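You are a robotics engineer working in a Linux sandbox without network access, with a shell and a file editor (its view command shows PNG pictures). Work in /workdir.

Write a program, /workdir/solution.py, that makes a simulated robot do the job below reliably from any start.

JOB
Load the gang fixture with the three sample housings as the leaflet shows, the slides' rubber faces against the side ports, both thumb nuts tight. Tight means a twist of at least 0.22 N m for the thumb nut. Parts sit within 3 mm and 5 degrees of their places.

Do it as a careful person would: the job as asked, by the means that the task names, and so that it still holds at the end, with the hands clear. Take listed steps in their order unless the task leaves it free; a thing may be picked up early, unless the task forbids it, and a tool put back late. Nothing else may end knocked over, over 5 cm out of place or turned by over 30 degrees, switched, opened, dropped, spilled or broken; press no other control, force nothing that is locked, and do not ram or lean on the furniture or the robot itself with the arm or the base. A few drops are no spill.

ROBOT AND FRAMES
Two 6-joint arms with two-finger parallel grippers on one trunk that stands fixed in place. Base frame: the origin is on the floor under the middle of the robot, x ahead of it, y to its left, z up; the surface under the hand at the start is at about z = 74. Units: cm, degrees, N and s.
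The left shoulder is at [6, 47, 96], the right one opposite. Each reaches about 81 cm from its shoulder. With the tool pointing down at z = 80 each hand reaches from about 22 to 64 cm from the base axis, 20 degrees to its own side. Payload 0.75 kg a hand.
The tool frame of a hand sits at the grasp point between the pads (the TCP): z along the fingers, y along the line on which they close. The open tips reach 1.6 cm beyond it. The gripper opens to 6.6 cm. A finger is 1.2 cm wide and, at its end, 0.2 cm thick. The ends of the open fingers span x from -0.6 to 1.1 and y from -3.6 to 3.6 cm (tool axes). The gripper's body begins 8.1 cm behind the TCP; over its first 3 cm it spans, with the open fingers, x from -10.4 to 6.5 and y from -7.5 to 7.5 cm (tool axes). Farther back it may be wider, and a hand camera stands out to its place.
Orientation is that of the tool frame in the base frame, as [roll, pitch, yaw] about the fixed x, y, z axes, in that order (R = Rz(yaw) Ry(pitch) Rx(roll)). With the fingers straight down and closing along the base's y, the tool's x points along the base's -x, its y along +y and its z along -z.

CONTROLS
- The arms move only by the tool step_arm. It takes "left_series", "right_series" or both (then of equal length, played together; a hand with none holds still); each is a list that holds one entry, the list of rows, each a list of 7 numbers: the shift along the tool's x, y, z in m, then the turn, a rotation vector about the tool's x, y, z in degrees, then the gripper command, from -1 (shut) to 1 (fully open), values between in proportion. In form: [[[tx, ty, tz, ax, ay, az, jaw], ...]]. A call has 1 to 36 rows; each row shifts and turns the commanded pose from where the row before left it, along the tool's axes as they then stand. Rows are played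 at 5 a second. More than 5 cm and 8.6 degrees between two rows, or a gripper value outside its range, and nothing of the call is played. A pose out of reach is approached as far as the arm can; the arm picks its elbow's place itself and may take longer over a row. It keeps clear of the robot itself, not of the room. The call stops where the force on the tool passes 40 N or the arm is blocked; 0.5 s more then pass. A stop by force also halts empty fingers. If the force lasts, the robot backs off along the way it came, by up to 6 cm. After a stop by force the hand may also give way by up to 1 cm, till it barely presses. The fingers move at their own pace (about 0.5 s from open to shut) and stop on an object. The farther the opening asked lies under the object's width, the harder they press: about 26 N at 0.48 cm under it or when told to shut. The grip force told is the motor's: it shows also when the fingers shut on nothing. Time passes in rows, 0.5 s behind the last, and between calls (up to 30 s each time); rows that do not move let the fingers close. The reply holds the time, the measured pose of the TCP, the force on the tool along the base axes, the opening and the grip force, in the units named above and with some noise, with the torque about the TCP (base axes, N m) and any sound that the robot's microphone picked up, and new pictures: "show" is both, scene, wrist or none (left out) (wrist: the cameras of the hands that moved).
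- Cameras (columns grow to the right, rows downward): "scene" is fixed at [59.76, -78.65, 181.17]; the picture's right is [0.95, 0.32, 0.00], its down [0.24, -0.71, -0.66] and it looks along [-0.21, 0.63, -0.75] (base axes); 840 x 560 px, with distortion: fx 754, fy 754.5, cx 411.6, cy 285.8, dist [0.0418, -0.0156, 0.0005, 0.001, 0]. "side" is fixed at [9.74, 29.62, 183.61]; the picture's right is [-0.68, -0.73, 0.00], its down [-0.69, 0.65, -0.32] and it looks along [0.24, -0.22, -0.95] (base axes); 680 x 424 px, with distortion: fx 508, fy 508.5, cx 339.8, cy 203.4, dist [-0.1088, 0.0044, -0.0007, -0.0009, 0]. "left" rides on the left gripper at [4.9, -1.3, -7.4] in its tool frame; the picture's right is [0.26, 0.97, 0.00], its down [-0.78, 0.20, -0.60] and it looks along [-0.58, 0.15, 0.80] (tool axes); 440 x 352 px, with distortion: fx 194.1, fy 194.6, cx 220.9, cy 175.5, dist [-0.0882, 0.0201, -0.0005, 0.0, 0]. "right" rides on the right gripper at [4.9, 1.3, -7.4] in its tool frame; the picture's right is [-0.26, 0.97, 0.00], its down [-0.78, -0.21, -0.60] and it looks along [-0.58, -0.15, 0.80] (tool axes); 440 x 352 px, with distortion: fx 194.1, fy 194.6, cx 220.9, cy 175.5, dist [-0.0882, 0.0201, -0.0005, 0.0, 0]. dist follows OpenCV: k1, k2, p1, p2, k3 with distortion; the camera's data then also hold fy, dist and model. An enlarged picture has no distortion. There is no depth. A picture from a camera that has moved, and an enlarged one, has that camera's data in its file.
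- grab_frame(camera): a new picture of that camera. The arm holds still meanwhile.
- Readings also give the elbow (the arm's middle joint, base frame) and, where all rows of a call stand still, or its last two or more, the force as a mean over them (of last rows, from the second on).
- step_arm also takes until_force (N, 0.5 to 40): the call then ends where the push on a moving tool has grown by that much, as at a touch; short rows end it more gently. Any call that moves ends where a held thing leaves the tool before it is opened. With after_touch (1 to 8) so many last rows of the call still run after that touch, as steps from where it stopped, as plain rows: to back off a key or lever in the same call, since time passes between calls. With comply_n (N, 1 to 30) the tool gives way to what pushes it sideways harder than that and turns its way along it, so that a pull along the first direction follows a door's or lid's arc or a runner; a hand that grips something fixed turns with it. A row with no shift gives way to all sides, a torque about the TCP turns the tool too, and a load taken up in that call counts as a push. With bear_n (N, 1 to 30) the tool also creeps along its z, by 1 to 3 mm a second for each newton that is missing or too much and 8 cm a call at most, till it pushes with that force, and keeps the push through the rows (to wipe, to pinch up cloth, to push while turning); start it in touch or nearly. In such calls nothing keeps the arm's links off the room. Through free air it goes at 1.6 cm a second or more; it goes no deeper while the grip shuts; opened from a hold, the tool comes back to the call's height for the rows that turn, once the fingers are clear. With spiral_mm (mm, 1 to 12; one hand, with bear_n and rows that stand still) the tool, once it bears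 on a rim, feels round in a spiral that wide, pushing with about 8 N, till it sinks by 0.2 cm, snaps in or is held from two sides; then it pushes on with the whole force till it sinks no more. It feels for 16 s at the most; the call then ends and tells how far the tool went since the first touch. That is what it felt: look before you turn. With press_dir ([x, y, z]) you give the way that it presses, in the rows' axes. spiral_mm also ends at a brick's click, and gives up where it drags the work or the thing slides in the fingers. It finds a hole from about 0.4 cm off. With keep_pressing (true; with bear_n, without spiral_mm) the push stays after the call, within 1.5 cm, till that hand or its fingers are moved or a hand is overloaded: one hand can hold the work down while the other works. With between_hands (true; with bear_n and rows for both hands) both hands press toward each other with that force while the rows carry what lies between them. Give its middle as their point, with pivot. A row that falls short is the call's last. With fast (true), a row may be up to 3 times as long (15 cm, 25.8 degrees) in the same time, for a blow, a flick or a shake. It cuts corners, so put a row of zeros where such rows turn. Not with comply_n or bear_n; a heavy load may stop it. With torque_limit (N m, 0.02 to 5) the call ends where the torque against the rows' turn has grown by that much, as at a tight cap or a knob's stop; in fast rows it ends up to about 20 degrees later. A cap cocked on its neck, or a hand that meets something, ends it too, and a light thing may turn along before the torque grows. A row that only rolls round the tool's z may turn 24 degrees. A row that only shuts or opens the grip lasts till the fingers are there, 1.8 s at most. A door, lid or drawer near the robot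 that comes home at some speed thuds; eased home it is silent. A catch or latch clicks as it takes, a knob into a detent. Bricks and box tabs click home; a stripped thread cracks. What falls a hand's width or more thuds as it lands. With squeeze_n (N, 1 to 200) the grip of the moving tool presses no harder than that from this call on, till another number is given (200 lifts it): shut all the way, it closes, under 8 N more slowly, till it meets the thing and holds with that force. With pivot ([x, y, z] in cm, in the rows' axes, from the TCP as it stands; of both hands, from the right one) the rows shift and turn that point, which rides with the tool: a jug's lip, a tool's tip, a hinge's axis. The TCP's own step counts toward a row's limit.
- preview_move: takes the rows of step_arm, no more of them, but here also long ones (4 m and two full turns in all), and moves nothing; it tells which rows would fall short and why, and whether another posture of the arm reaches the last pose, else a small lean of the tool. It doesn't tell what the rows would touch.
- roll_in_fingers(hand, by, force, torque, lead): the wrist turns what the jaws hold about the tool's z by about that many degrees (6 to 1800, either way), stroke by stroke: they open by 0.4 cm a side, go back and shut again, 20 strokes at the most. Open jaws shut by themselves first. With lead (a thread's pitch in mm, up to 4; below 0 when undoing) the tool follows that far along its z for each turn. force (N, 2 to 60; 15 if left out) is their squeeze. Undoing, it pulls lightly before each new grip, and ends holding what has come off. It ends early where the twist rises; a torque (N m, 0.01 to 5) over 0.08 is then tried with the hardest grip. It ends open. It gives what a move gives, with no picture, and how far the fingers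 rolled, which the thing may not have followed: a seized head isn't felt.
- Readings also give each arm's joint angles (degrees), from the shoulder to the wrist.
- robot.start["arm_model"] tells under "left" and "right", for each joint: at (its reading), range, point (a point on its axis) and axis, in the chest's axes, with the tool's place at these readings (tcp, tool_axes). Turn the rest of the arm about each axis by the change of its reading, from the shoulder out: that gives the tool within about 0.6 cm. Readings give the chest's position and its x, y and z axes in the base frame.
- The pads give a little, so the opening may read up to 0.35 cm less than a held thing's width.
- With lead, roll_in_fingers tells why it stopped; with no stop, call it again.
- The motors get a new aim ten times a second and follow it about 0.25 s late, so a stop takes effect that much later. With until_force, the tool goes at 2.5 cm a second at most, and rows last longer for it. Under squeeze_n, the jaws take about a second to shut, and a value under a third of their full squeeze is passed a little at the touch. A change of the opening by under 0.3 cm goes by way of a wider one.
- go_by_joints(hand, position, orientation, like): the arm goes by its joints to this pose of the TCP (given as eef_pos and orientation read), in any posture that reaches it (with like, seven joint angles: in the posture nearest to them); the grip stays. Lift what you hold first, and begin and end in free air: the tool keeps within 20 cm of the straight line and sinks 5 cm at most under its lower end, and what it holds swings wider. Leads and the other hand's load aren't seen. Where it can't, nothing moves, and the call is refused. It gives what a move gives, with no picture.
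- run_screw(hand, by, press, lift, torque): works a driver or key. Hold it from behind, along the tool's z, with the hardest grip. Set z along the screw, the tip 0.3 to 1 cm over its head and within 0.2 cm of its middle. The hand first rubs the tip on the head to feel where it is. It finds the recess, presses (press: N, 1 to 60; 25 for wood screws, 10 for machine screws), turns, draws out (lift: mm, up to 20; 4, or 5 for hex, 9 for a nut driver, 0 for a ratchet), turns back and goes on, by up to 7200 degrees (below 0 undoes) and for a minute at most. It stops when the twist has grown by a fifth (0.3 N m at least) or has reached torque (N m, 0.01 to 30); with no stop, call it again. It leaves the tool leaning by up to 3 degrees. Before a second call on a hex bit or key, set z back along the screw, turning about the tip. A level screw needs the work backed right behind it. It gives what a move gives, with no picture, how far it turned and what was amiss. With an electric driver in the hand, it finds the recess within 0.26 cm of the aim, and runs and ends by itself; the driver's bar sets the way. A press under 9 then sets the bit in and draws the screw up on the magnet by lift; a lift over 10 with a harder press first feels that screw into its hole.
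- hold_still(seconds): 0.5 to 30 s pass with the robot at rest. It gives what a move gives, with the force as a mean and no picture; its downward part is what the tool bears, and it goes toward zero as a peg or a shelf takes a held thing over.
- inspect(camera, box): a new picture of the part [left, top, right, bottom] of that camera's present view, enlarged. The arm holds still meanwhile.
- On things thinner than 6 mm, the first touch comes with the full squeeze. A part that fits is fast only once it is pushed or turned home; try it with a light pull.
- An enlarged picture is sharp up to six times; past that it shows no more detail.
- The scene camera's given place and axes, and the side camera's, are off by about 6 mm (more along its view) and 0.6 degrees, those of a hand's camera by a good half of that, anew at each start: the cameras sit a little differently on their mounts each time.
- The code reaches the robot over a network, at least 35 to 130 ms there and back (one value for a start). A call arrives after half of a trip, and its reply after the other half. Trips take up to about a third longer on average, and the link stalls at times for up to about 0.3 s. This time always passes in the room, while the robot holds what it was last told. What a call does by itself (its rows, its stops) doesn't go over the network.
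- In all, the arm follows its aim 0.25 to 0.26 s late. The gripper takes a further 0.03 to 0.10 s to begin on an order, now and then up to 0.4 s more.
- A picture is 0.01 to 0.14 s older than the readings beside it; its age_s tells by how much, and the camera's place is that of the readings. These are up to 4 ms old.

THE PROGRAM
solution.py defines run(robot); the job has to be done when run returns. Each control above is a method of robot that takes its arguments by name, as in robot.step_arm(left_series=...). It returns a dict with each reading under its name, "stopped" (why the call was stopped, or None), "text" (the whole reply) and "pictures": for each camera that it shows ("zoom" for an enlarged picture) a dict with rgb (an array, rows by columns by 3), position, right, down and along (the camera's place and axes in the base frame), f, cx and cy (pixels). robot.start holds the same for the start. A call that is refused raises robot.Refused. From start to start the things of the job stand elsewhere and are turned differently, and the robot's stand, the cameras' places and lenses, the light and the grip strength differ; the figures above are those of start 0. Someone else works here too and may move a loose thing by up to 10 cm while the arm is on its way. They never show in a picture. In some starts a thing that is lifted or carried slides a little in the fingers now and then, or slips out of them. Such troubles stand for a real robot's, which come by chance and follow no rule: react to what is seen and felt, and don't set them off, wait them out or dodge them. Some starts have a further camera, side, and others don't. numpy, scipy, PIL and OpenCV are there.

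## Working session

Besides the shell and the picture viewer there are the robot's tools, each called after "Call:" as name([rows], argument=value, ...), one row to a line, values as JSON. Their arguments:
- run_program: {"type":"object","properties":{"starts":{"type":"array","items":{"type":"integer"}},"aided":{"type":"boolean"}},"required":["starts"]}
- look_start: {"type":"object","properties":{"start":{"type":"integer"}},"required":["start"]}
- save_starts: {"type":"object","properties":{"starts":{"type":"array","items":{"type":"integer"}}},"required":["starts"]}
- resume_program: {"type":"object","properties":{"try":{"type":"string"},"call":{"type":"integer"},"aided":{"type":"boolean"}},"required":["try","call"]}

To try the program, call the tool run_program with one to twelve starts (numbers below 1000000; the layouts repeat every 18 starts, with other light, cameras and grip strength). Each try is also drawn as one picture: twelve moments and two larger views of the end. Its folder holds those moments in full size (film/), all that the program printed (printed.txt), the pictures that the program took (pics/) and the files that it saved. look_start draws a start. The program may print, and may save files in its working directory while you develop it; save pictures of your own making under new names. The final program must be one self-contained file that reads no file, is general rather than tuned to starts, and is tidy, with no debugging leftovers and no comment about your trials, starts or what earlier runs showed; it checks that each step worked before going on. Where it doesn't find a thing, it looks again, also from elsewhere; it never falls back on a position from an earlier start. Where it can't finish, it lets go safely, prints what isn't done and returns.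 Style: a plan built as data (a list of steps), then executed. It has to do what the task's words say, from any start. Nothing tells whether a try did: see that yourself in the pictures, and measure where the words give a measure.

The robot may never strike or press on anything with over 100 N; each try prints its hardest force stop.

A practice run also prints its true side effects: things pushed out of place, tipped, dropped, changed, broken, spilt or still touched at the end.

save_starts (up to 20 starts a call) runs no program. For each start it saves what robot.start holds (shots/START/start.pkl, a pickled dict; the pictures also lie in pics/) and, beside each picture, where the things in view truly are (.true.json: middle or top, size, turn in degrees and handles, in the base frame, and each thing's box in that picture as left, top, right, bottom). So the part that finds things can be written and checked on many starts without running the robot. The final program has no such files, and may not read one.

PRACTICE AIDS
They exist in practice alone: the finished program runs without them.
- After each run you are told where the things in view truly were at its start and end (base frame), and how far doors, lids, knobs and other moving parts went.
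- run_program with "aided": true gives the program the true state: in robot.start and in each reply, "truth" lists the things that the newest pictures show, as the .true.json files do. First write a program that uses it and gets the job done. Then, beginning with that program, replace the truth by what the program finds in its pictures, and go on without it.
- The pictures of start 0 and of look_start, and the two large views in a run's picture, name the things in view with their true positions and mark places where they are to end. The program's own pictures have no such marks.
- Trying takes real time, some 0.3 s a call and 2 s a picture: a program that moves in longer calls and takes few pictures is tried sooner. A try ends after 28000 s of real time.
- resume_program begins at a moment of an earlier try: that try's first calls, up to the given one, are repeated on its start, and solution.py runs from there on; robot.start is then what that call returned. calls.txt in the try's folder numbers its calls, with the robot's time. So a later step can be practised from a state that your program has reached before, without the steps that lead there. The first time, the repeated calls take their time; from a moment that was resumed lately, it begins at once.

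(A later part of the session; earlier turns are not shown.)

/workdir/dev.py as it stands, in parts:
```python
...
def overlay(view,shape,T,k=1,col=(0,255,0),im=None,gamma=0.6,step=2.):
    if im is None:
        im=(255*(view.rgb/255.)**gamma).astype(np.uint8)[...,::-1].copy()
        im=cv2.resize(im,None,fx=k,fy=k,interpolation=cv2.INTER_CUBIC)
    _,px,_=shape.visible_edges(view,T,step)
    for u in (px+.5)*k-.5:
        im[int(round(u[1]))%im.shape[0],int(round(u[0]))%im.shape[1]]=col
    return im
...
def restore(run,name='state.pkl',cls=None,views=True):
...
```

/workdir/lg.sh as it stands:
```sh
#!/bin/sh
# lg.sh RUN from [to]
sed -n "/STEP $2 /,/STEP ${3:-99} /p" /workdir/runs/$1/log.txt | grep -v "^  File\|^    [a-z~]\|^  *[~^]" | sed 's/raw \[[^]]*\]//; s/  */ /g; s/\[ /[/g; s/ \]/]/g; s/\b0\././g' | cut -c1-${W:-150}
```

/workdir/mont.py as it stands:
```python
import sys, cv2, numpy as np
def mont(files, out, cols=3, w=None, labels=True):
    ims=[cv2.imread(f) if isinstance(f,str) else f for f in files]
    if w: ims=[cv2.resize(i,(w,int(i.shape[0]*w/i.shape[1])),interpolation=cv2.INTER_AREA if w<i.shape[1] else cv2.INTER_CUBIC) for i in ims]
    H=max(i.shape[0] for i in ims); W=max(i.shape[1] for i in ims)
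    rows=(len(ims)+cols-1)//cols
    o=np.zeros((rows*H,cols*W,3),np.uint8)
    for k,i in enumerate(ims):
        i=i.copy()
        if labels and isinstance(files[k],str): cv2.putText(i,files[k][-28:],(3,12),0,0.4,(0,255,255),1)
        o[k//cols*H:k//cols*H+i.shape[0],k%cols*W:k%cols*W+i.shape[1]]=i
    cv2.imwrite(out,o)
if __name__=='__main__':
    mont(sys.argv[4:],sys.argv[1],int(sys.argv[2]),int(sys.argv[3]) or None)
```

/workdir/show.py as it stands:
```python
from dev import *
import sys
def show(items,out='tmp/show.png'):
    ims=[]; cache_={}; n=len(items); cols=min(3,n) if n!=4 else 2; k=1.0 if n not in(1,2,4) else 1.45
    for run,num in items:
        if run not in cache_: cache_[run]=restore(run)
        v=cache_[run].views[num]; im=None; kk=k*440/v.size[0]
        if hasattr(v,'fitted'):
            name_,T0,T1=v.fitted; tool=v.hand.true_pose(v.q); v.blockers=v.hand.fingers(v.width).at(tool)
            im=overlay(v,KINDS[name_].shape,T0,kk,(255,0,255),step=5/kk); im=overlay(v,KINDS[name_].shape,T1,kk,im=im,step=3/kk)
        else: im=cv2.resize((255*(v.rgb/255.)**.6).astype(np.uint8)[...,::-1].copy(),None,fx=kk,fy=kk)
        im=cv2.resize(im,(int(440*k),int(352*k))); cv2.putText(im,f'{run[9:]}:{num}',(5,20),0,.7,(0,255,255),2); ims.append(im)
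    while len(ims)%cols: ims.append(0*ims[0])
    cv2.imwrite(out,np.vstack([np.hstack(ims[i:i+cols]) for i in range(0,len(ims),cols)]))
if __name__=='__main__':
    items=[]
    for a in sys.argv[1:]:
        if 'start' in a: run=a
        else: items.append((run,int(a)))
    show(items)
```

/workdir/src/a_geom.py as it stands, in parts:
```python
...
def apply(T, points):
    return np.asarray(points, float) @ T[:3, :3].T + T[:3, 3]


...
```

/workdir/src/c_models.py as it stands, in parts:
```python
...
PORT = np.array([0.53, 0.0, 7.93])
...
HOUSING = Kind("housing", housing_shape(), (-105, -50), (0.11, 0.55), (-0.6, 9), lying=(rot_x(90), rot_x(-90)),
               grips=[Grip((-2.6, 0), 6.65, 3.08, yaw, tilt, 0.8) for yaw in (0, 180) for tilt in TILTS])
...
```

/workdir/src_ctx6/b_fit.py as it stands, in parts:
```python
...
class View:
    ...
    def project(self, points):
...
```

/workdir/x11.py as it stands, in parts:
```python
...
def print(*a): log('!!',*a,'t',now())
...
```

View /workdir/tmp/show.png

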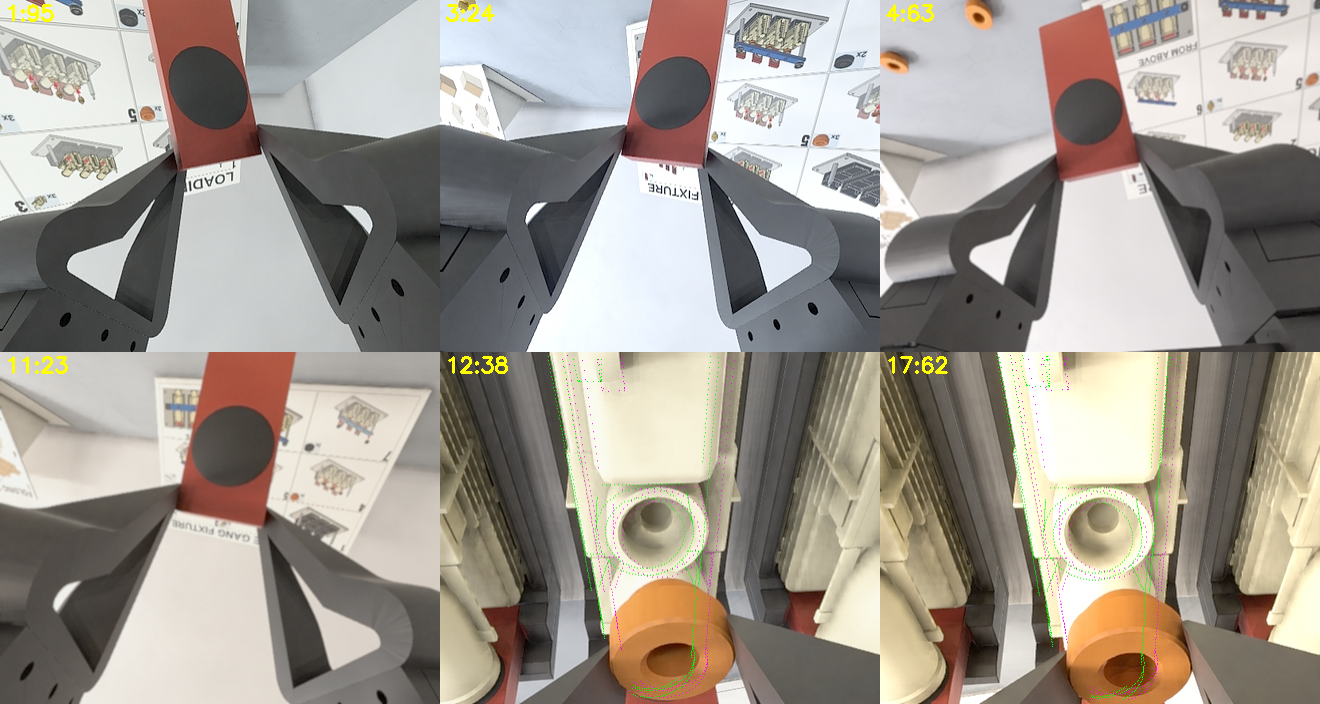

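```bash
cd /workdir && for s in 2 4 6 12 15 17; do echo "=== $s"; W=110 ./lg.sh 033_start$s 9 12 | grep -v "candidate\|width\|set down" | awk '/insert/{l=$0; n++; next} {if(n){print "  (" n ") " l; n=0}; print}' | awk '/seat of/{n++} n<1' | grep -v "line up" | cut -c1-105; done | grep -v "STEP\|TRUTH" | head -130
```

```text
=== 2
 carry left slide [-7.78 -26.35 .58] to middle slide [6.65 . 2.2] tilt 42 w 1.2 cost 6.34 t 156.4
 look 18 slide 0 [-.16 -.07 .02 .01 .02 -1.33] .79 305 .8
 look 19 slide 0 [.02 .05 .06 .01 -.33 -.54] .9 266 1.07
 look 20 fixture 0 [. .01 .05 -. .01 -.17] .77 121 .36
 short .42 2.1
  (11)  insert .9 [-.03 .25 .01] [-8.3, 3.5, 2.4]
 look 21 fixture 0 [.01 -.05 .04 -.05 -.08 -.02] .9 186 .55
 look 21 slide 0 [-.07 -.03 -.01 .07 .19 .08] .78 83 .25
 put off .08 .21
 carry right slide [-2.95 -26.34 .52] to None [-22. -10. .] tilt 0 w 1.2 cost 8.7 t 62.2
 look 22 slide 0 [-.05 .09 -.06 .06 .07 -.83] .7 299 .68
 look 23 slide 0 [.03 -.03 .02 -.08 .16 .4] .84 259 .78
 look 24 slide 0 [.05 .02 -.08 .08 .02 .04] .77 381 .6
 carry left slide [-21.95 -9.97 -.08] to left slide [6.65 9. 2.2] tilt 8 w 1.2 cost .47 t 218.5
 look 25 slide 0 [-.01 .05 .01 -.09 -.04 -.07] .79 384 .18
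 look 26 slide 0 [.02 . .05 -.2 .66 -.16] .83 266 5.51
 look 27 fixture 0 [.05 . -.08 -.04 -.07 -.01] .73 509 .86
 short .51 .9
  (12)  insert .9 [. .14 -.03] [.4, -.9, 6.2]
 look 28 fixture 0 [-.02 -.02 .02 -.08 .02 .06] .75 316 .25
 look 28 slide 0 [.01 .02 .01 .27 -.01 -.41] .74 100 .24
 put off .02 .49
 carry right slide [1.76 -26.1 .51] to right slide [6.65 -9. 2.2] tilt 48 w 1.2 cost 7.84 t 247.7
 look 29 slide 0 [.1 -.14 -.02 -.01 .01 -1.07] .55 156 .68
 look 30 slide 0 [-.03 -.01 -.04 .03 -.47 .36] .58 63 .83
 look 31 fixture 0 [-.04 -.1 -.05 -.04 -.01 .27] .84 204 1.03
 short .44 -.7
 short .23 -1.3
  (11)  insert .9 [. .14 -.07] [-10.0, -5.8, .6]
 look 32 fixture 0 [-.03 -.17 -.03 .03 .06 .18] .8 349 1.61
 look 32 slide 0 [.03 -.01 -. -.23 .17 .12] .59 54 .2
 put off .03 .31
=== 4
 carry left slide [-8.16 -24.56 .48] to middle slide [6.65 . 2.2] tilt 48 w 1.2 cost 9.31 t 279.9
 look 39 slide 0 [.06 -.05 .21 -.02 .12 1.73] .95 385 4.01
 short .21 1.6
 look 40 slide 0 [. .08 .06 -.14 -.52 -.43] .76 233 1.29
 look 41 fixture 0 [.13 . .12 -.12 -.05 -.05] .92 165 2.64
 short .28 -2.4
  (12)  insert .9 [-.03 .22 .09] [-7.8, 4.7, 5.7]
 look 42 fixture 0 [.02 -.09 .08 -.07 .02 .22] .93 269 1.28
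 look 42 slide 0 [-.11 -.03 -.05 .08 .65 -.33] .75 97 1.37
 put off .12 .73
 carry right slide [-3.29 -23.79 .46] to None [-17.5 -7. .] tilt 0 w 1.2 cost 8.69 t 175.2
 look 43 slide 0 [-.09 . -.07 -.04 -.01 -.19] .76 327 .48
 look 44 slide 0 [.08 -.05 -.02 -.13 -.35 -.49] .74 245 2.64
 look 45 slide 0 [-.04 -.04 -.13 -.05 .05 .14] .74 388 1.27
 carry left slide [-17.54 -7.04 -.13] to left slide [6.65 9. 2.2] tilt 8 w 4.38 cost .41 t 351.3
 look 46 slide 0 [-. -.01 .12 -.15 -.06 .62] .78 425 1.48
 look 47 slide 0 [-.04 -. .07 -.13 -.15 .27] .8 298 .65
 look 48 fixture 0 [.02 .05 .02 -.16 .08 -.07] .7 750 1.01
  (13)  insert .9 [-.07 -.01 .09] [4.0, -2.4, 6.4]
 look 49 fixture 0 [.04 .04 . -.15 .07 .02] .73 724 .83
 look 49 slide 0 [-.05 .01 -.01 .14 -.05 .06] .8 91 .13
 put off .06 .16
 carry right slide [1.42 -23.21 .67] to right slide [6.65 -9. 2.2] tilt 36 w 4.38 cost 4.81 t 380.7
 look 50 slide 0 [-.04 -.05 -.1 .06 .02 .96] .7 282 1.09
 look 51 slide 0 [.15 -.05 -.02 .35 -.51 -.48] .84 236 3.58
 look 52 fixture 0 [.02 .03 .02 .02 .08 -.38] .82 74 .65
 short .36 .2
  (8)  insert .9 [-.63 -.05 -2.47] [.2, .4, 8.0]
 look 53 slide 0 [-.15 -.01 .01 -.25 .29 .24] .59 170 1.82
 look 54 fixture 0 [.02 .02 .03 .01 .12 -.33] .84 102 .75
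  (10)  insert .9 [-.19 -.01 -2.47] [4.6, 4.2, 6.8]
 look 55 slide 0 [-.03 . .02 -.06 .21 .1] .62 179 .36
 look 56 fixture 0 [.04 .02 .02 .02 .09 -.42] .84 78 .8
  (9)  insert 1.3 [-.53 -.38 -3.93] [-.9, -4.2, 6.0]
 look 57 slide 0 [-.04 -. .03 .15 .25 -.1] .59 172 .61
 look 58 fixture 0 [.04 .04 .02 .02 .08 -.42] .83 73 .87
 short .19 .2
 short .59 .4
 short .45 -2.3
  (11)  insert .9 [-.58 -.3 -2.47] [3.0, 3.1, 9.0]
 look 59 slide 0 [-.16 -.02 .06 .1 .33 -.06] .59 181 2.12
 look 60 fixture 0 [.03 .01 .02 .01 .07 -.33] .8 69 .52
 short .17 -.8
  (9)  insert .9 [-.26 .01 -2.52] [4.4, 2.9, 7.2]
 look 61 slide 0 [-.06 -. .02 .11 .08 -.05] .52 161 .28
 look 61 slide 1 [.41 .04 -.1 -.47 6.29 .29] .82 237 1.1
!! load: the slide has slid in the fingers t 566.8
 carry right slide [5.93 -9.16 13.96] to right slide [6.65 -9. 2.2] tilt 36 w 4.38 cost 4.45 t 569.3
 look 62 slide 0 [. -. -. -.02 .03 .02] .81 236 .01
 look 63 fixture 0 [. . . . . .] .0 0 .0
 look 63 fixture 1 [. . . . . .] .0 0 .0
=== 6
 carry left slide [-9.85 -25.54 .06] to middle slide [6.65 . 2.2] tilt 8 w 1.2 cost .77 t 331.1
 look 42 slide 0 [.12 -.11 .18 .03 .09 -.25] .72 294 2.67
 short .22 2.5
 look 43 slide 0 [.09 .11 .02 -. -.22 -.56] .82 259 2.67
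 look 44 fixture 0 [.05 .09 -.04 .08 -.08 .1] .69 587 .91
  (10)  insert .9 [.02 -.02 -.02] [2.1, -1.4, 2.4]
 look 45 fixture 0 [. .1 .1 .04 -.01 .12] .73 530 1.51
 look 45 slide 0 [.02 .04 -.03 .18 -.18 -.72] .67 91 .45
 put off .05 .76
 carry left slide [-5.07 -24.73 .32] to left slide [6.65 9. 2.2] tilt 16 w 1.2 cost 1.31 t 372.2
 look 46 slide 0 [.04 -.16 .11 .03 .04 -.41] .8 288 1.24
 look 47 slide 0 [.02 .04 .1 .12 .09 -.3] .88 277 1.1
 look 48 fixture 0 [.1 .07 .03 .02 -.04 .16] .58 212 .9
 short .19 1.6
 short .36 -.4
 short .37 -1.5
  (11)  insert .9 [-.03 -.05 .09] [1.0, .9, 4.4]
 look 49 fixture 0 [.06 .09 .02 -.02 .04 -.2] .75 269 .72
 look 49 slide 0 [-.01 .03 .06 .12 -.08 .02] .74 121 .22
 put off .07 .14
 carry left slide [-.3 -24.08 .48] to right slide [6.65 -9. 2.2] tilt 23 w 1.2 cost 2.81 t 414.9
 look 50 slide 0 [.02 -.04 -.02 .01 .01 -.77] .8 306 .2
 look 51 slide 0 [.05 -.03 .01 -.08 -.33 -.49] .83 241 1.13
 look 52 fixture 0 [.22 .08 .15 -.07 -.02 -.32] .79 311 4.96
  (12)  insert .9 [.07 .15 .15] [.3, -1.5, 2.2]
 look 53 fixture 0 [.02 .07 -.02 .07 -.09 .16] .88 509 .65
 look 53 slide 0 [-.03 -.05 -.03 .23 .46 -.83] .8 136 .96
 put off .07 .98
=== 12
 carry right slide [4.71 -24.66 .58] to middle slide [6.65 . 2.2] tilt 42 w 1.2 cost 6.4 t 5.9
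 look 15 slide 0 [.08 -.07 . -.16 -.12 .23] .63 230 .82
 look 16 slide 0 [-.01 -.12 -.01 -.08 -.19 .2] .48 79 .87
 look 16 slide 1 [-.02 -.08 -.08 -1.83 -.44 .27] .59 93 .18
 look 17 fixture 0 [-.02 -.02 -.04 -.18 .13 -.16] .81 381 1.52
  (8)  insert .9 [-.12 -.33 -3.81] [6.6, 3.7, 7.8]
 look 18 slide 0 [.01 -.01 .01 -.02 -.17 .14] .55 89 .11
 look 19 fixture 0 [-.03 -.03 -.02 -.17 .12 -.16] .79 289 1.31
  (11)  insert .9 [-.04 .01 .08] [-11.1, -12.2, 3.1]
 look 20 fixture 0 [-.06 -.05 -.06 .03 .12 -.05] .7 663 1.04
 look 20 slide 0 [. -.08 .06 -.4 .12 -.07] .7 76 .65
 put off .09 .43
 carry right slide [.08 -25.24 .55] to None [-20.5 -7. .] tilt 0 w 4.38 cost 8.42 t 197.3
 look 21 slide 0 [-.11 -.02 .06 -.07 .09 1.93] .69 372 1.51
 look 22 slide 0 [.06 -.01 -.01 .03 -.26 .06] .81 323 .8
```

```bash
cd /workdir && python3 show.py 033_start4 51 52 53 54 60 61; W=120 ./lg.sh 033_start4 11 | sed -n 8,22p
```

```text
 line up [.11 .16 .43]
 line up [-.11 .05 .42]
 short .36 .2
 line up [-. -.1 .26]
 insert .9 [-.01 .05 -7.4] [12.0, 16.2, -.9]
 insert .9 [. .09 -6.32] [13.0, 14.5, -1.0]
 insert .9 [-.07 -.05 -5.71] [10.0, 11.4, -1.0]
 insert .9 [-.02 -.01 -4.99] [9.5, 11.0, -1.7]
 insert .9 [-.03 .15 -3.8] [-1.6, -2.8, .4]
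 insert .9 [-.32 -.13 -3.51] [-9.9, -13.2, 2.0]
 insert .9 [-.17 .01 -2.53] [3.1, 5.0, 5.2]
 insert .9 [-.63 -.05 -2.47] [.2, .4, 8.0]
 look 53 slide 0 [-.15 -.01 .01 -.25 .29 .24] .59 170 1.82
 look 54 fixture 0 [.02 .02 .03 .01 .12 -.33] .84 102 .75
 line up [.08 -.09 .]
```

View /workdir/tmp/show.png

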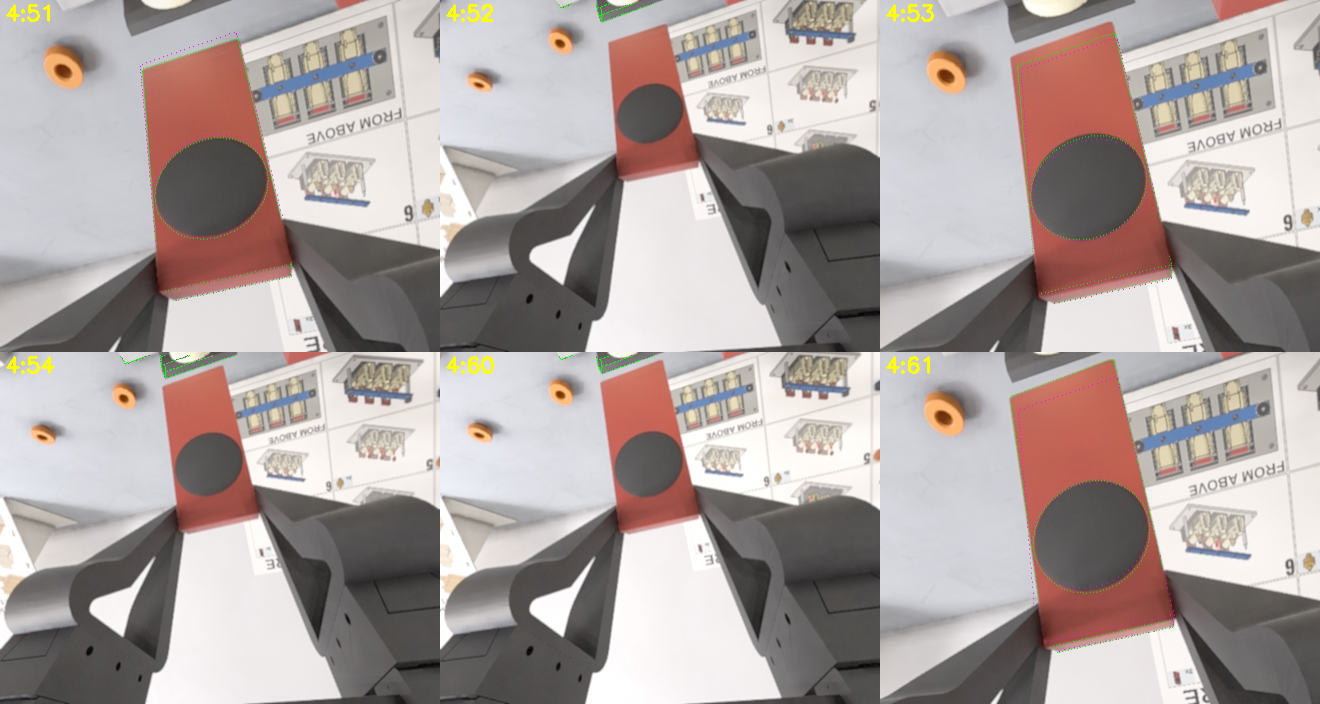

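```bash
cd /workdir && grep -h "look .* housing" runs/033_start{2,6,12,15,17}/log.txt | sed 's/  */ /g' | awk '{print $2,$4,$(NF-2)}' | tr '\n' ';' | cut -c1-1500; echo; cat > t30.py <<'E'
from dev import *
ims=[]
for run,n in (('033_start12',38),('033_start17',62),('033_start12',34),('033_start17',58)):
    b=restore(run); v=b.views[n]; print(v.size, v.fitted[0])
    _,T0,T1=v.fitted; c=v.project(apply(T0,PORT)); k=2.2
    im=cv2.resize((255*(v.rgb/255.)**2.).astype(np.uint8)[...,::-1].copy(),None,fx=k,fy=k,interpolation=cv2.INTER_CUBIC)
    im=overlay(v,HOUSING.shape,T0,k,(255,0,255),im=im,step=2)
    im=cv2.getRectSubPix(im,(620,500),tuple((c*k).astype(float))); ims.append(im)
cv2.imwrite('tmp/show.png',np.vstack([np.hstack(ims[:2]),np.hstack(ims[2:])]))
E
python3 t30.py
```

```text
6 0 0.67;7 0 0.59;9 0 0.74;10 0 0.7;11 0 0.7;13 0 0.79;14 0 0.62;15 0 0.62;17 0 0.72;35 0 0.6;36 0 0.67;39 0 0.5;39 1 0.52;40 0 0.52;43 0 0.62;44 0 0.67;30 0 0.63;31 0 0.72;33 0 0.7;34 0 0.65;35 0 0.68;37 0 0.76;38 0 0.62;39 0 0.64;41 0 0.76;59 0 0.63;60 0 0.67;66 0 0.49;66 1 0.42;67 0 0.49;67 1 0.52;70 0 0.6;71 0 0.63;3 0 0.65;4 0 0.63;6 0 0.7;7 0 0.63;8 0 0.52;8 1 0.72;10 0 0.81;11 0 0.59;12 0 0.53;14 0 0.68;34 0 0.57;35 0 0.61;38 0 0.39;38 1 0.35;40 0 0.41;40 1 0.36;42 0 0.39;42 1 0.35;44 0 0.37;44 1 0.34;46 0 0.35;46 1 0.35;48 0 0.37;48 1 0.35;50 0 0.36;50 1 0.35;52 0 0.38;52 1 0.35;3 0 0.62;4 0 0.66;6 0 0.75;7 0 0.73;8 0 0.74;10 0 0.81;11 0 0.7;12 0 0.75;14 0 0.81;35 0 0.61;36 0 0.63;39 0 0.52;40 0 0.56;43 0 0.5;43 1 0.36;44 0 0.56;27 0 0.61;28 0 0.58;30 0 0.57;32 0 0.6;33 0 0.59;34 0 0.65;36 0 0.67;37 0 0.55;38 0 0.55;40 0 0.61;58 0 0.6;59 0 0.58;62 0 0.3;62 1 0.38;64 0 0.39;64 1 0.32;66 0 0.39;66 1 0.3;68 0 0.31;68 1 0.35;70 0 0.3;70 1 0.36;72 0 0.32;72 1 0.38;74 0 0.29;74 1 0.35;76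 0 0.3;76 1 0.38;

[440 351] housing
[440 351] housing
[440 351] housing
[440 351] housing
```

View /workdir/tmp/show.png

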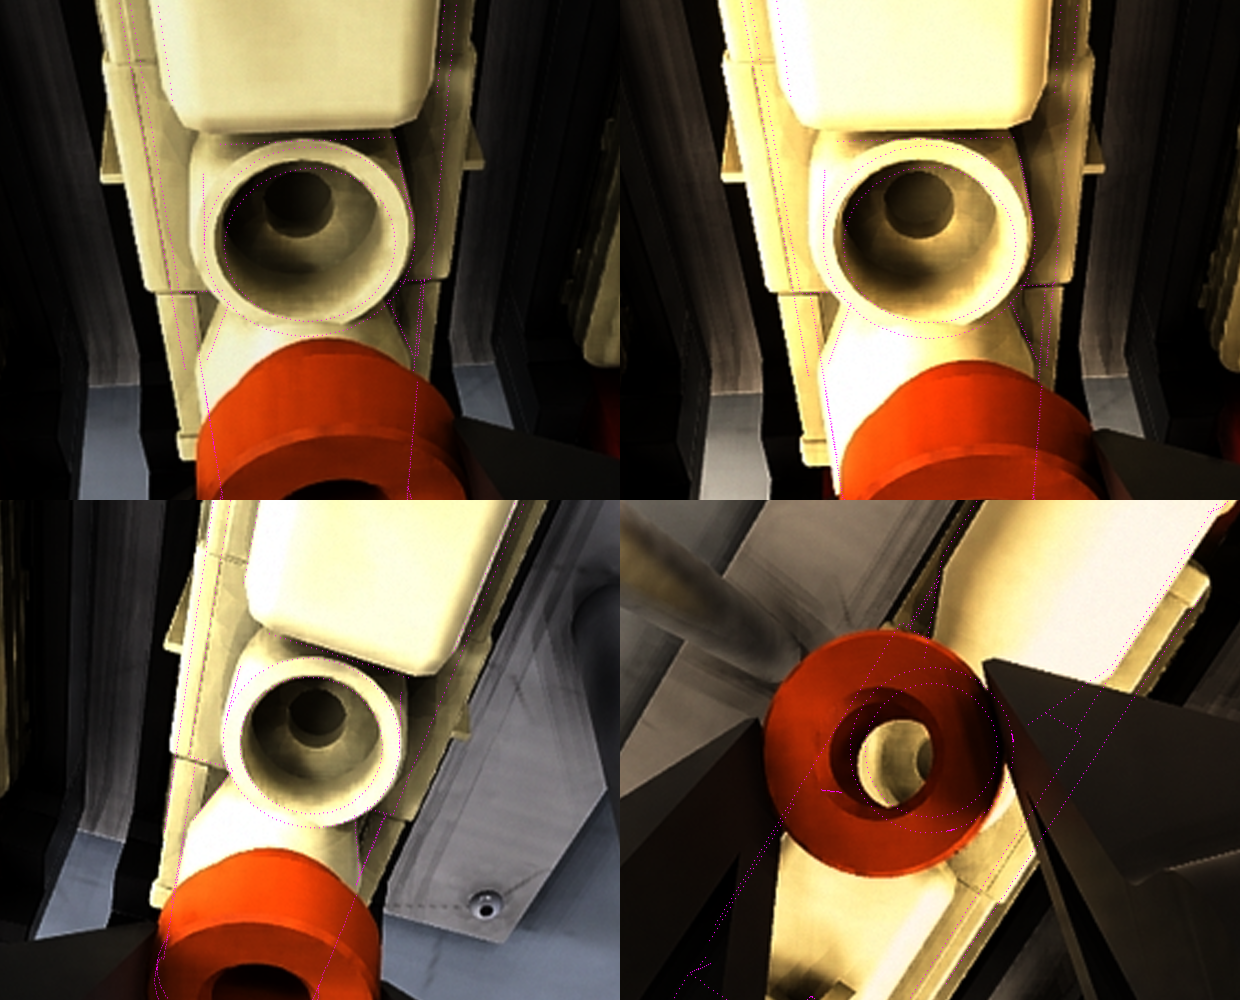

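```bash
cd /workdir && echo == 7; W=170 ./lg.sh 033_start7 7 | grep -v "line up\|short" | head -40; echo == 2;  W=140 ./lg.sh 033_start2 5 6 | grep -v "line up\|short"; echo == 1; W=130 ./lg.sh 033_start1 6 | grep -v "line up\|short\|insert" | grep -B7 -A3 '!!' | head -90
```

```text
== 7
STEP 7 load middle housing t 96.9 cpu 8.96 MB 179
 carry left housing [5.55 30.07 .] to middle housing [-1.5 . 2.2] tilt 30 w 3.08 cost 4.06 t 70.1
 look 11 housing 0 [. .13 -.09 .13 -.04 .3] .66 366 1.08
 width 3.15 3.08 [. .02 -.03]
 look 12 housing 0 [-.11 .01 .09 .21 -.04 -.41] .54 235 1.26
 look 13 fixture 0 [.07 .12 .04 -.11 .14 -.2] .79 584 1.96
 insert .9 [-.05 -.06 -1.59] [-9.8, 12.1, .7]
 insert .9 [-.29 .04 -1.22] [-.5, -1.8, 2.9]
 insert .9 [-.09 .12 -.89] [2.4, -6.0, 4.9]
 insert .9 [.19 .16 -.32] [3.6, -8.2, 6.9]
 look 14 fixture 0 [.09 .14 .05 -.02 .09 -.12] .74 897 1.74
 look 14 housing 0 [.1 -.22 .05 -1.3 -.1 -.91] .57 177 5.35
 put off .22 1.59
 TRUTH housing centre [-.77 .32 7.97] believed [-1.48 . 7.35] foot 2.0 yaw -180.0 tilt 6
STEP 8 load left housing t 130.4 cpu 10.6 MB 179
 carry left housing [3.86 40.83 .] to left housing [-1.5 9. 2.2] tilt 8 w 3.08 cost .66 t 130.4
 look 15 housing 0 [-.13 .09 .03 -.11 .11 .42] .7 387 .79
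 width 3.15 3.08 [.11 -.1 -.01]
 TRUTH housing centre [-8.87 31.22 2.57] believed [3.74 40.91 5.18] foot -.3 yaw 135.0 tilt 93
 TRUTH housing centre [-.77 .32 7.97] believed [3.74 40.91 5.18] foot 2.0 yaw -180.0 tilt 6
 TRUTH housing centre [-.77 -8.58 7.47] believed [3.74 40.91 5.18] foot 2.2 yaw 180.0 tilt 0
!! load: the left arm was stopped: stopped in row 9 (left hand): the held thing left the tool; the commanded pose is now the measured one t 144.1
!! a housing has left the fingers t 145.2
 candidate housing [-9.95 32.16 .15] -60 .48 .39 197 .54 True
 candidate housing [-10.79 32.62 .01] 114 .33 .42 248 .52 True
 candidate housing [-8.86 31.97 .] -19 .51 .43 178 .58 True
 candidate housing [-9.4 31.51 -.] 161 .5 .43 203 .58 True
 candidate housing [-11.96 35.56 .17] -36 .45 .38 147 .52 True
 candidate housing [-11.65 36.27 -.01] 147 .52 .43 188 .58 True
 candidate housing [-7.54 31.51 .08] 98 .47 .32 201 .46 True
 candidate housing [-7.67 31.51 -.08] -76 .41 .37 219 .49 True
 candidate housing [-10.87 33.28 .17] -140 .44 .26 125 .39 True
 candidate housing [-10.07 33.86 .01] 44 .37 .27 142 .38 True
 candidate housing [-13.66 35.46 .03] -9 .45 .41 129 .55 True
 candidate housing [-13.69 34.95 .28] 172 .41 .42 159 .54 True
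 candidate housing [-11.61 35.94 -.2] 109 .41 .39 212 .51 True
 candidate housing [-11.36 35.94 .05] -78 .46 .33 177 .47 True
 candidate housing [-9.44 28.9 .11] 131 .29 .38 201 .46 True
 candidate housing [-10.26 30.33 -.01] -45 .38 .47 210 .58 True
 candidate housing [-13.82 31.59 2.36] 161 .58 .34 123 .51 True
== 2
STEP 5 fetch nipple t 29.5 cpu 6.1 MB 282
 carry right nipple [17.5 -14.22 .] to None [-13. 6.5 .] tilt 44 w 1.0 cost 17.23 t 7.3
 look 3 nipple 0 [.02 .16 -. . -.01 -.] .05 13 .29
 look 3 nipple 1 [.05 .9 .03 -.03 . .] .14 34 1.3
 TRUTH nipple centre [21.4 -6.26 1.13] believed [17.5 -14.22 1.85] foot -.3 yaw -29.0 tilt 90
 TRUTH nipple centre [19.9 -36.26 1.83] believed [17.5 -14.22 1.85] foot .0 yaw -118.0 tilt 0
 TRUTH nipple centre [-9.3 -41.66 1.83] believed [17.5 -14.22 1.85] foot .0 yaw -173.0 tilt 0
!! fetch: a nipple is not where it was t 42.5
 candidate nipple [21.58 -6.87 .05] 0 .65 .55 39 .74 True
 candidate nipple [21.63 -6.85 -.] 0 .66 .55 39 .75 True
 candidate nipple [21.54 -6.92 .1] 0 .65 .54 38 .73 True
 candidate nipple [22.77 -5.1 .9] 64 .68 .84 58 1.05 True
 candidate nipple [20.81 -8.11 .93] 56 .81 .69 42 .93 True
 candidate nipple [21.27 -5.69 1.06] -43 .3 .51 34 .6 True
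 candidate nipple [23.52 -8.53 1.03] -49 .36 .4 27 .51 True
 candidate nipple [21.06 -8.36 .96] 64 .79 .66 40 .89 True
 candidate nipple [22.72 -5.13 .94] 58 .68 .8 55 1.0 True
 candidate nipple [23.74 -5.77 1.2] 27 .71 .67 47 .88 True
 candidate nipple [20.28 -7.55 1.19] 27 .65 .52 32 .71 True
 candidate nipple [20.92 -8.09 .96] -123 .83 .66 40 .91 True
 candidate nipple [22.76 -5.08 .89] 59 .68 .81 57 1.02 True
 candidate nipple [20.56 -5.6 1.07] -23 .54 .41 28 .57 True
 candidate nipple [24.48 -7.32 1.04] -28 .36 .55 37 .66 True
 candidate nipple [21.58 -8.26 1.12] -98 .64 .59 38 .78 True
 candidate nipple [21.91 -4.45 1.12] -92 .6 .6 42 .78 True
 candidate nipple [21.54 -5.59 1.02] 107 .39 .54 33 .66 True
 candidate nipple [22.54 -9.09 1.02] 112 .4 .57 33 .69 True
STEP 6 load right housing t 52.2 cpu 16.66 MB 505
== 1
 look 49 housing 1 [-.02 -.07 .08 -.16 .31 .32] .5 289 .66
 width 3.13 3.08 [.06 .07 .13]
 look 50 housing 0 [-.03 -.08 .04 -.17 .06 .44] .39 150 1.64
 look 50 housing 1 [.12 -.05 -.21 1.62 -1.1 -.16] .41 161 3.23
 TRUTH housing centre [-.9 -.14 12.61] believed [-1.56 -.21 12.9] foot 7.5 yaw -180.0 tilt 2
 TRUTH housing centre [-.8 -8.84 7.11] believed [-1.56 -.21 12.9] foot 2.2 yaw 180.0 tilt 0
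 TRUTH housing centre [10.9 24.66 4.91] believed [-1.56 -.21 12.9] foot .0 yaw -16.0 tilt 0
!! load: the housing is not seen in the fingers t 410.0
 carry left housing [-1.59 -.23 7.75] to None [9.48 39.51 .] tilt 30 w 3.08 cost 11.2 t 411.4
 look 51 housing 0 [-.03 -.11 .02 .08 -.27 -.23] .53 211 2.54
 set down [-.04 -.24 -.04]
--
 look 60 housing 1 [-.09 -.05 .07 -2.08 2.19 .8] .53 221 3.69
 look 61 fixture 0 [-.1 -.05 -.04 -.06 -.04 -.3] .8 534 1.01
 look 62 housing 0 [-.13 .02 .06 .34 -.03 -.7] .3 121 2.03
 look 62 housing 1 [-.03 -.02 .2 .46 -7.12 -1.33] .47 202 1.26
 TRUTH housing centre [. .06 13.11] believed [-1.08 -.04 13.43] foot 6.9 yaw 179.0 tilt 10
 TRUTH housing centre [-.8 -8.84 7.11] believed [-1.08 -.04 13.43] foot 2.2 yaw 180.0 tilt 0
 TRUTH housing centre [10.9 24.66 4.91] believed [-1.08 -.04 13.43] foot .0 yaw -16.0 tilt 0
!! load: the housing has slid in the fingers t 516.7
 carry right housing [-.47 .01 8.31] to None [-20.5 -36.98 .] tilt 35 w 3.08 cost 13.61 t 519.2
 look 63 housing 0 [-.07 -.01 -.06 -.36 -.03 .53] .59 257 2.83
 set down [-.12 -.03 -.41]
--
 TRUTH slide centre [-14. -15.94 5.01] believed [-14.54 -16.01 5.18] foot .0 yaw -134.0 tilt 0
 carry left slide [-14.53 -16.03 -.12] to middle slide [6.65 . 2.2] tilt 48 w 4.54 cost 13.64 t 669.6
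 look 81 slide 0 [-.02 .14 .14 .01 .06 .42] .66 320 1.63
 width 1.16 4.54 [.06 -.09 .23]
 TRUTH slide centre [-14. -16.44 5.01] believed [-14.57 -15.87 5.32] foot .0 yaw -69.0 tilt 0
 TRUTH slide centre [-.7 -25.54 5.61] believed [-14.57 -15.87 5.32] foot .6 yaw -95.0 tilt 0
 TRUTH slide centre [4.1 -25.94 5.61] believed [-14.57 -15.87 5.32] foot .6 yaw -95.0 tilt 0
!! load: a slide was missed t 718.2
 candidate slide [-12.83 -16.37 .02] -180 .18 .44 27 .5 True
 candidate slide [-13.54 -14.82 .12] 99 .33 .51 48 .61 True
 candidate slide [-13.24 -15.16 -.03] -23 .19 .24 16 .3 True
--
 carry right slide [-13.55 -14.47 .07] to middle slide [6.65 . 2.2] tilt 56 w 4.54 cost 20.49 t 732.8
 look 84 slide 0 [-.13 -.36 -.02 .02 -.04 1.17] .33 110 2.06
 look 84 slide 1 [-.19 -.46 -.17 -.05 -.18 11.13] .47 162 4.65
 width 1.13 4.54 [.04 -.05 -.05]
 TRUTH slide centre [-12.6 -15.74 5.01] believed [-13.75 -14.93 5.2] foot .0 yaw -58.0 tilt 0
 TRUTH slide centre [-.7 -25.54 5.61] believed [-13.75 -14.93 5.2] foot .6 yaw -95.0 tilt 0
 TRUTH slide centre [4.1 -25.94 5.61] believed [-13.75 -14.93 5.2] foot .6 yaw -95.0 tilt 0
!! load: a slide was missed t 754.5
 candidate slide [-13.23 -15.75 -.05] 32 .45 .87 197 1.0 True
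 candidate slide [-12.02 -17.17 -.22] 43 .29 .55 108 .64 True
 carry right slide [-13.23 -15.75 .] to middle slide [6.65 . 2.2] tilt 56 w 4.54 cost 19.88 t 763.0
 look 87 slide 0 [.21 .14 -.05 -.01 -.02 -.18] .81 257 .93
 width 1.12 4.54 [.09 -.27 -.23]
 TRUTH slide centre [-12.4 -14.84 5.01] believed [-13.02 -15.61 5.25] foot .0 yaw -115.0 tilt 1
 TRUTH slide centre [-.7 -25.54 5.61] believed [-13.02 -15.61 5.25] foot .6 yaw -95.0 tilt 0
 TRUTH slide centre [4.1 -25.94 5.61] believed [-13.02 -15.61 5.25] foot .6 yaw -95.0 tilt 0
!! load: a slide was missed t 790.0
 candidate slide [-13.05 -14.92 -.04] -25 .6 .81 183 .99 True
 candidate slide [-13.05 -14.92 -.04] -25 .6 .81 183 .99 True
 candidate slide [-13.05 -14.92 -.05] 155 .52 .76 171 .91 True
 carry left slide [-13.05 -14.92 .] to middle slide [6.65 . 2.2] tilt 48 w 4.54 cost 13.76 t 791.0
 look 90 slide 0 [-.13 .24 . -.05 .04 1.2] .67 321 1.27
 width 1.14 4.54 [-.19 -.13 -.06]
 TRUTH slide centre [-12.1 -14.84 5.01] believed [-13.19 -14.68 5.3] foot .0 yaw -49.0 tilt 0
 TRUTH slide centre [-.7 -25.54 5.61] believed [-13.19 -14.68 5.3] foot .6 yaw -95.0 tilt 0
 TRUTH slide centre [4.1 -25.94 5.61] believed [-13.19 -14.68 5.3] foot .6 yaw -95.0 tilt 0
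!! load: a slide was missed t 831.4
 candidate slide [-10. -15.48 -.06] 112 .27 .55 102 .63 True
 candidate slide [-12.48 -14.7 -.25] 41 .51 .86 176 1.02 True
 candidate slide [-13.34 -13.4 .04] 130 .37 .4 85 .51 True
--
 width 4.17 4.54 [.14 .01 .08]
 look 94 slide 0 [.1 -.07 .06 .58 .18 -.29] .75 285 3.25
 look 95 fixture 0 [. . . . . .] .0 0 .0
 look 95 fixture 1 [. . . . . .] .0 0 .0
 TRUTH slide centre [7. -.04 18.31] believed [6.51 -.12 18.49] foot 13.3 yaw -91.0 tilt 1
 TRUTH slide centre [4.1 -25.94 5.61] believed [6.51 -.12 18.49] foot .6 yaw -95.0 tilt 0
 TRUTH slide centre [-.7 -25.54 5.61] believed [6.51 -.12 18.49] foot .6 yaw -95.0 tilt 0
!! load: the seat of the middle slide is not seen t 874.0
 carry right slide [6.35 -.15 13.19] to middle slide [6.65 . 2.2] tilt 54 w 4.54 cost 8.88 t 876.3
 look 96 slide 0 [. -.01 -. .17 .04 -.06] .77 293 .11
 look 97 fixture 0 [. . . . . .] .0 0 .0
 look 97 fixture 1 [. . . . . .] .0 0 .0
 TRUTH slide centre [7.2 .06 19.51] believed [6.66 .08 19.8] foot 14.5 yaw -91.0 tilt 1
 TRUTH slide centre [4.1 -25.94 5.61] believed [6.66 .08 19.8] foot .6 yaw -95.0 tilt 0
 TRUTH slide centre [-.7 -25.54 5.61] believed [6.66 .08 19.8] foot .6 yaw -95.0 tilt 0
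!! load: the seat of the middle slide is not seen t 878.0
 carry right slide [6.65 .08 14.5] to middle slide [6.65 . 2.2] tilt 56 w 4.54 cost 8.88 t 880.3
 look 98 slide 0 [.01 -. -.01 .03 .05 -.02] .75 285 .02
 look 99 fixture 0 [. . . . . .] .0 0 .0
 look 99 fixture 1 [. . . . . .] .0 0 .0
 TRUTH slide centre [7.1 -.04 18.51] believed [6.58 -.06 18.64] foot 13.4 yaw -91.0 tilt 1
 TRUTH slide centre [4.1 -25.94 5.61] believed [6.58 -.06 18.64] foot .6 yaw -95.0 tilt 0
 TRUTH slide centre [-.7 -25.54 5.61] believed [6.58 -.06 18.64] foot .6 yaw -95.0 tilt 0
```

```bash
cd /workdir && python3 show.py 033_start7 12 14 033_start1 50 62
```

```text
(no output)
```

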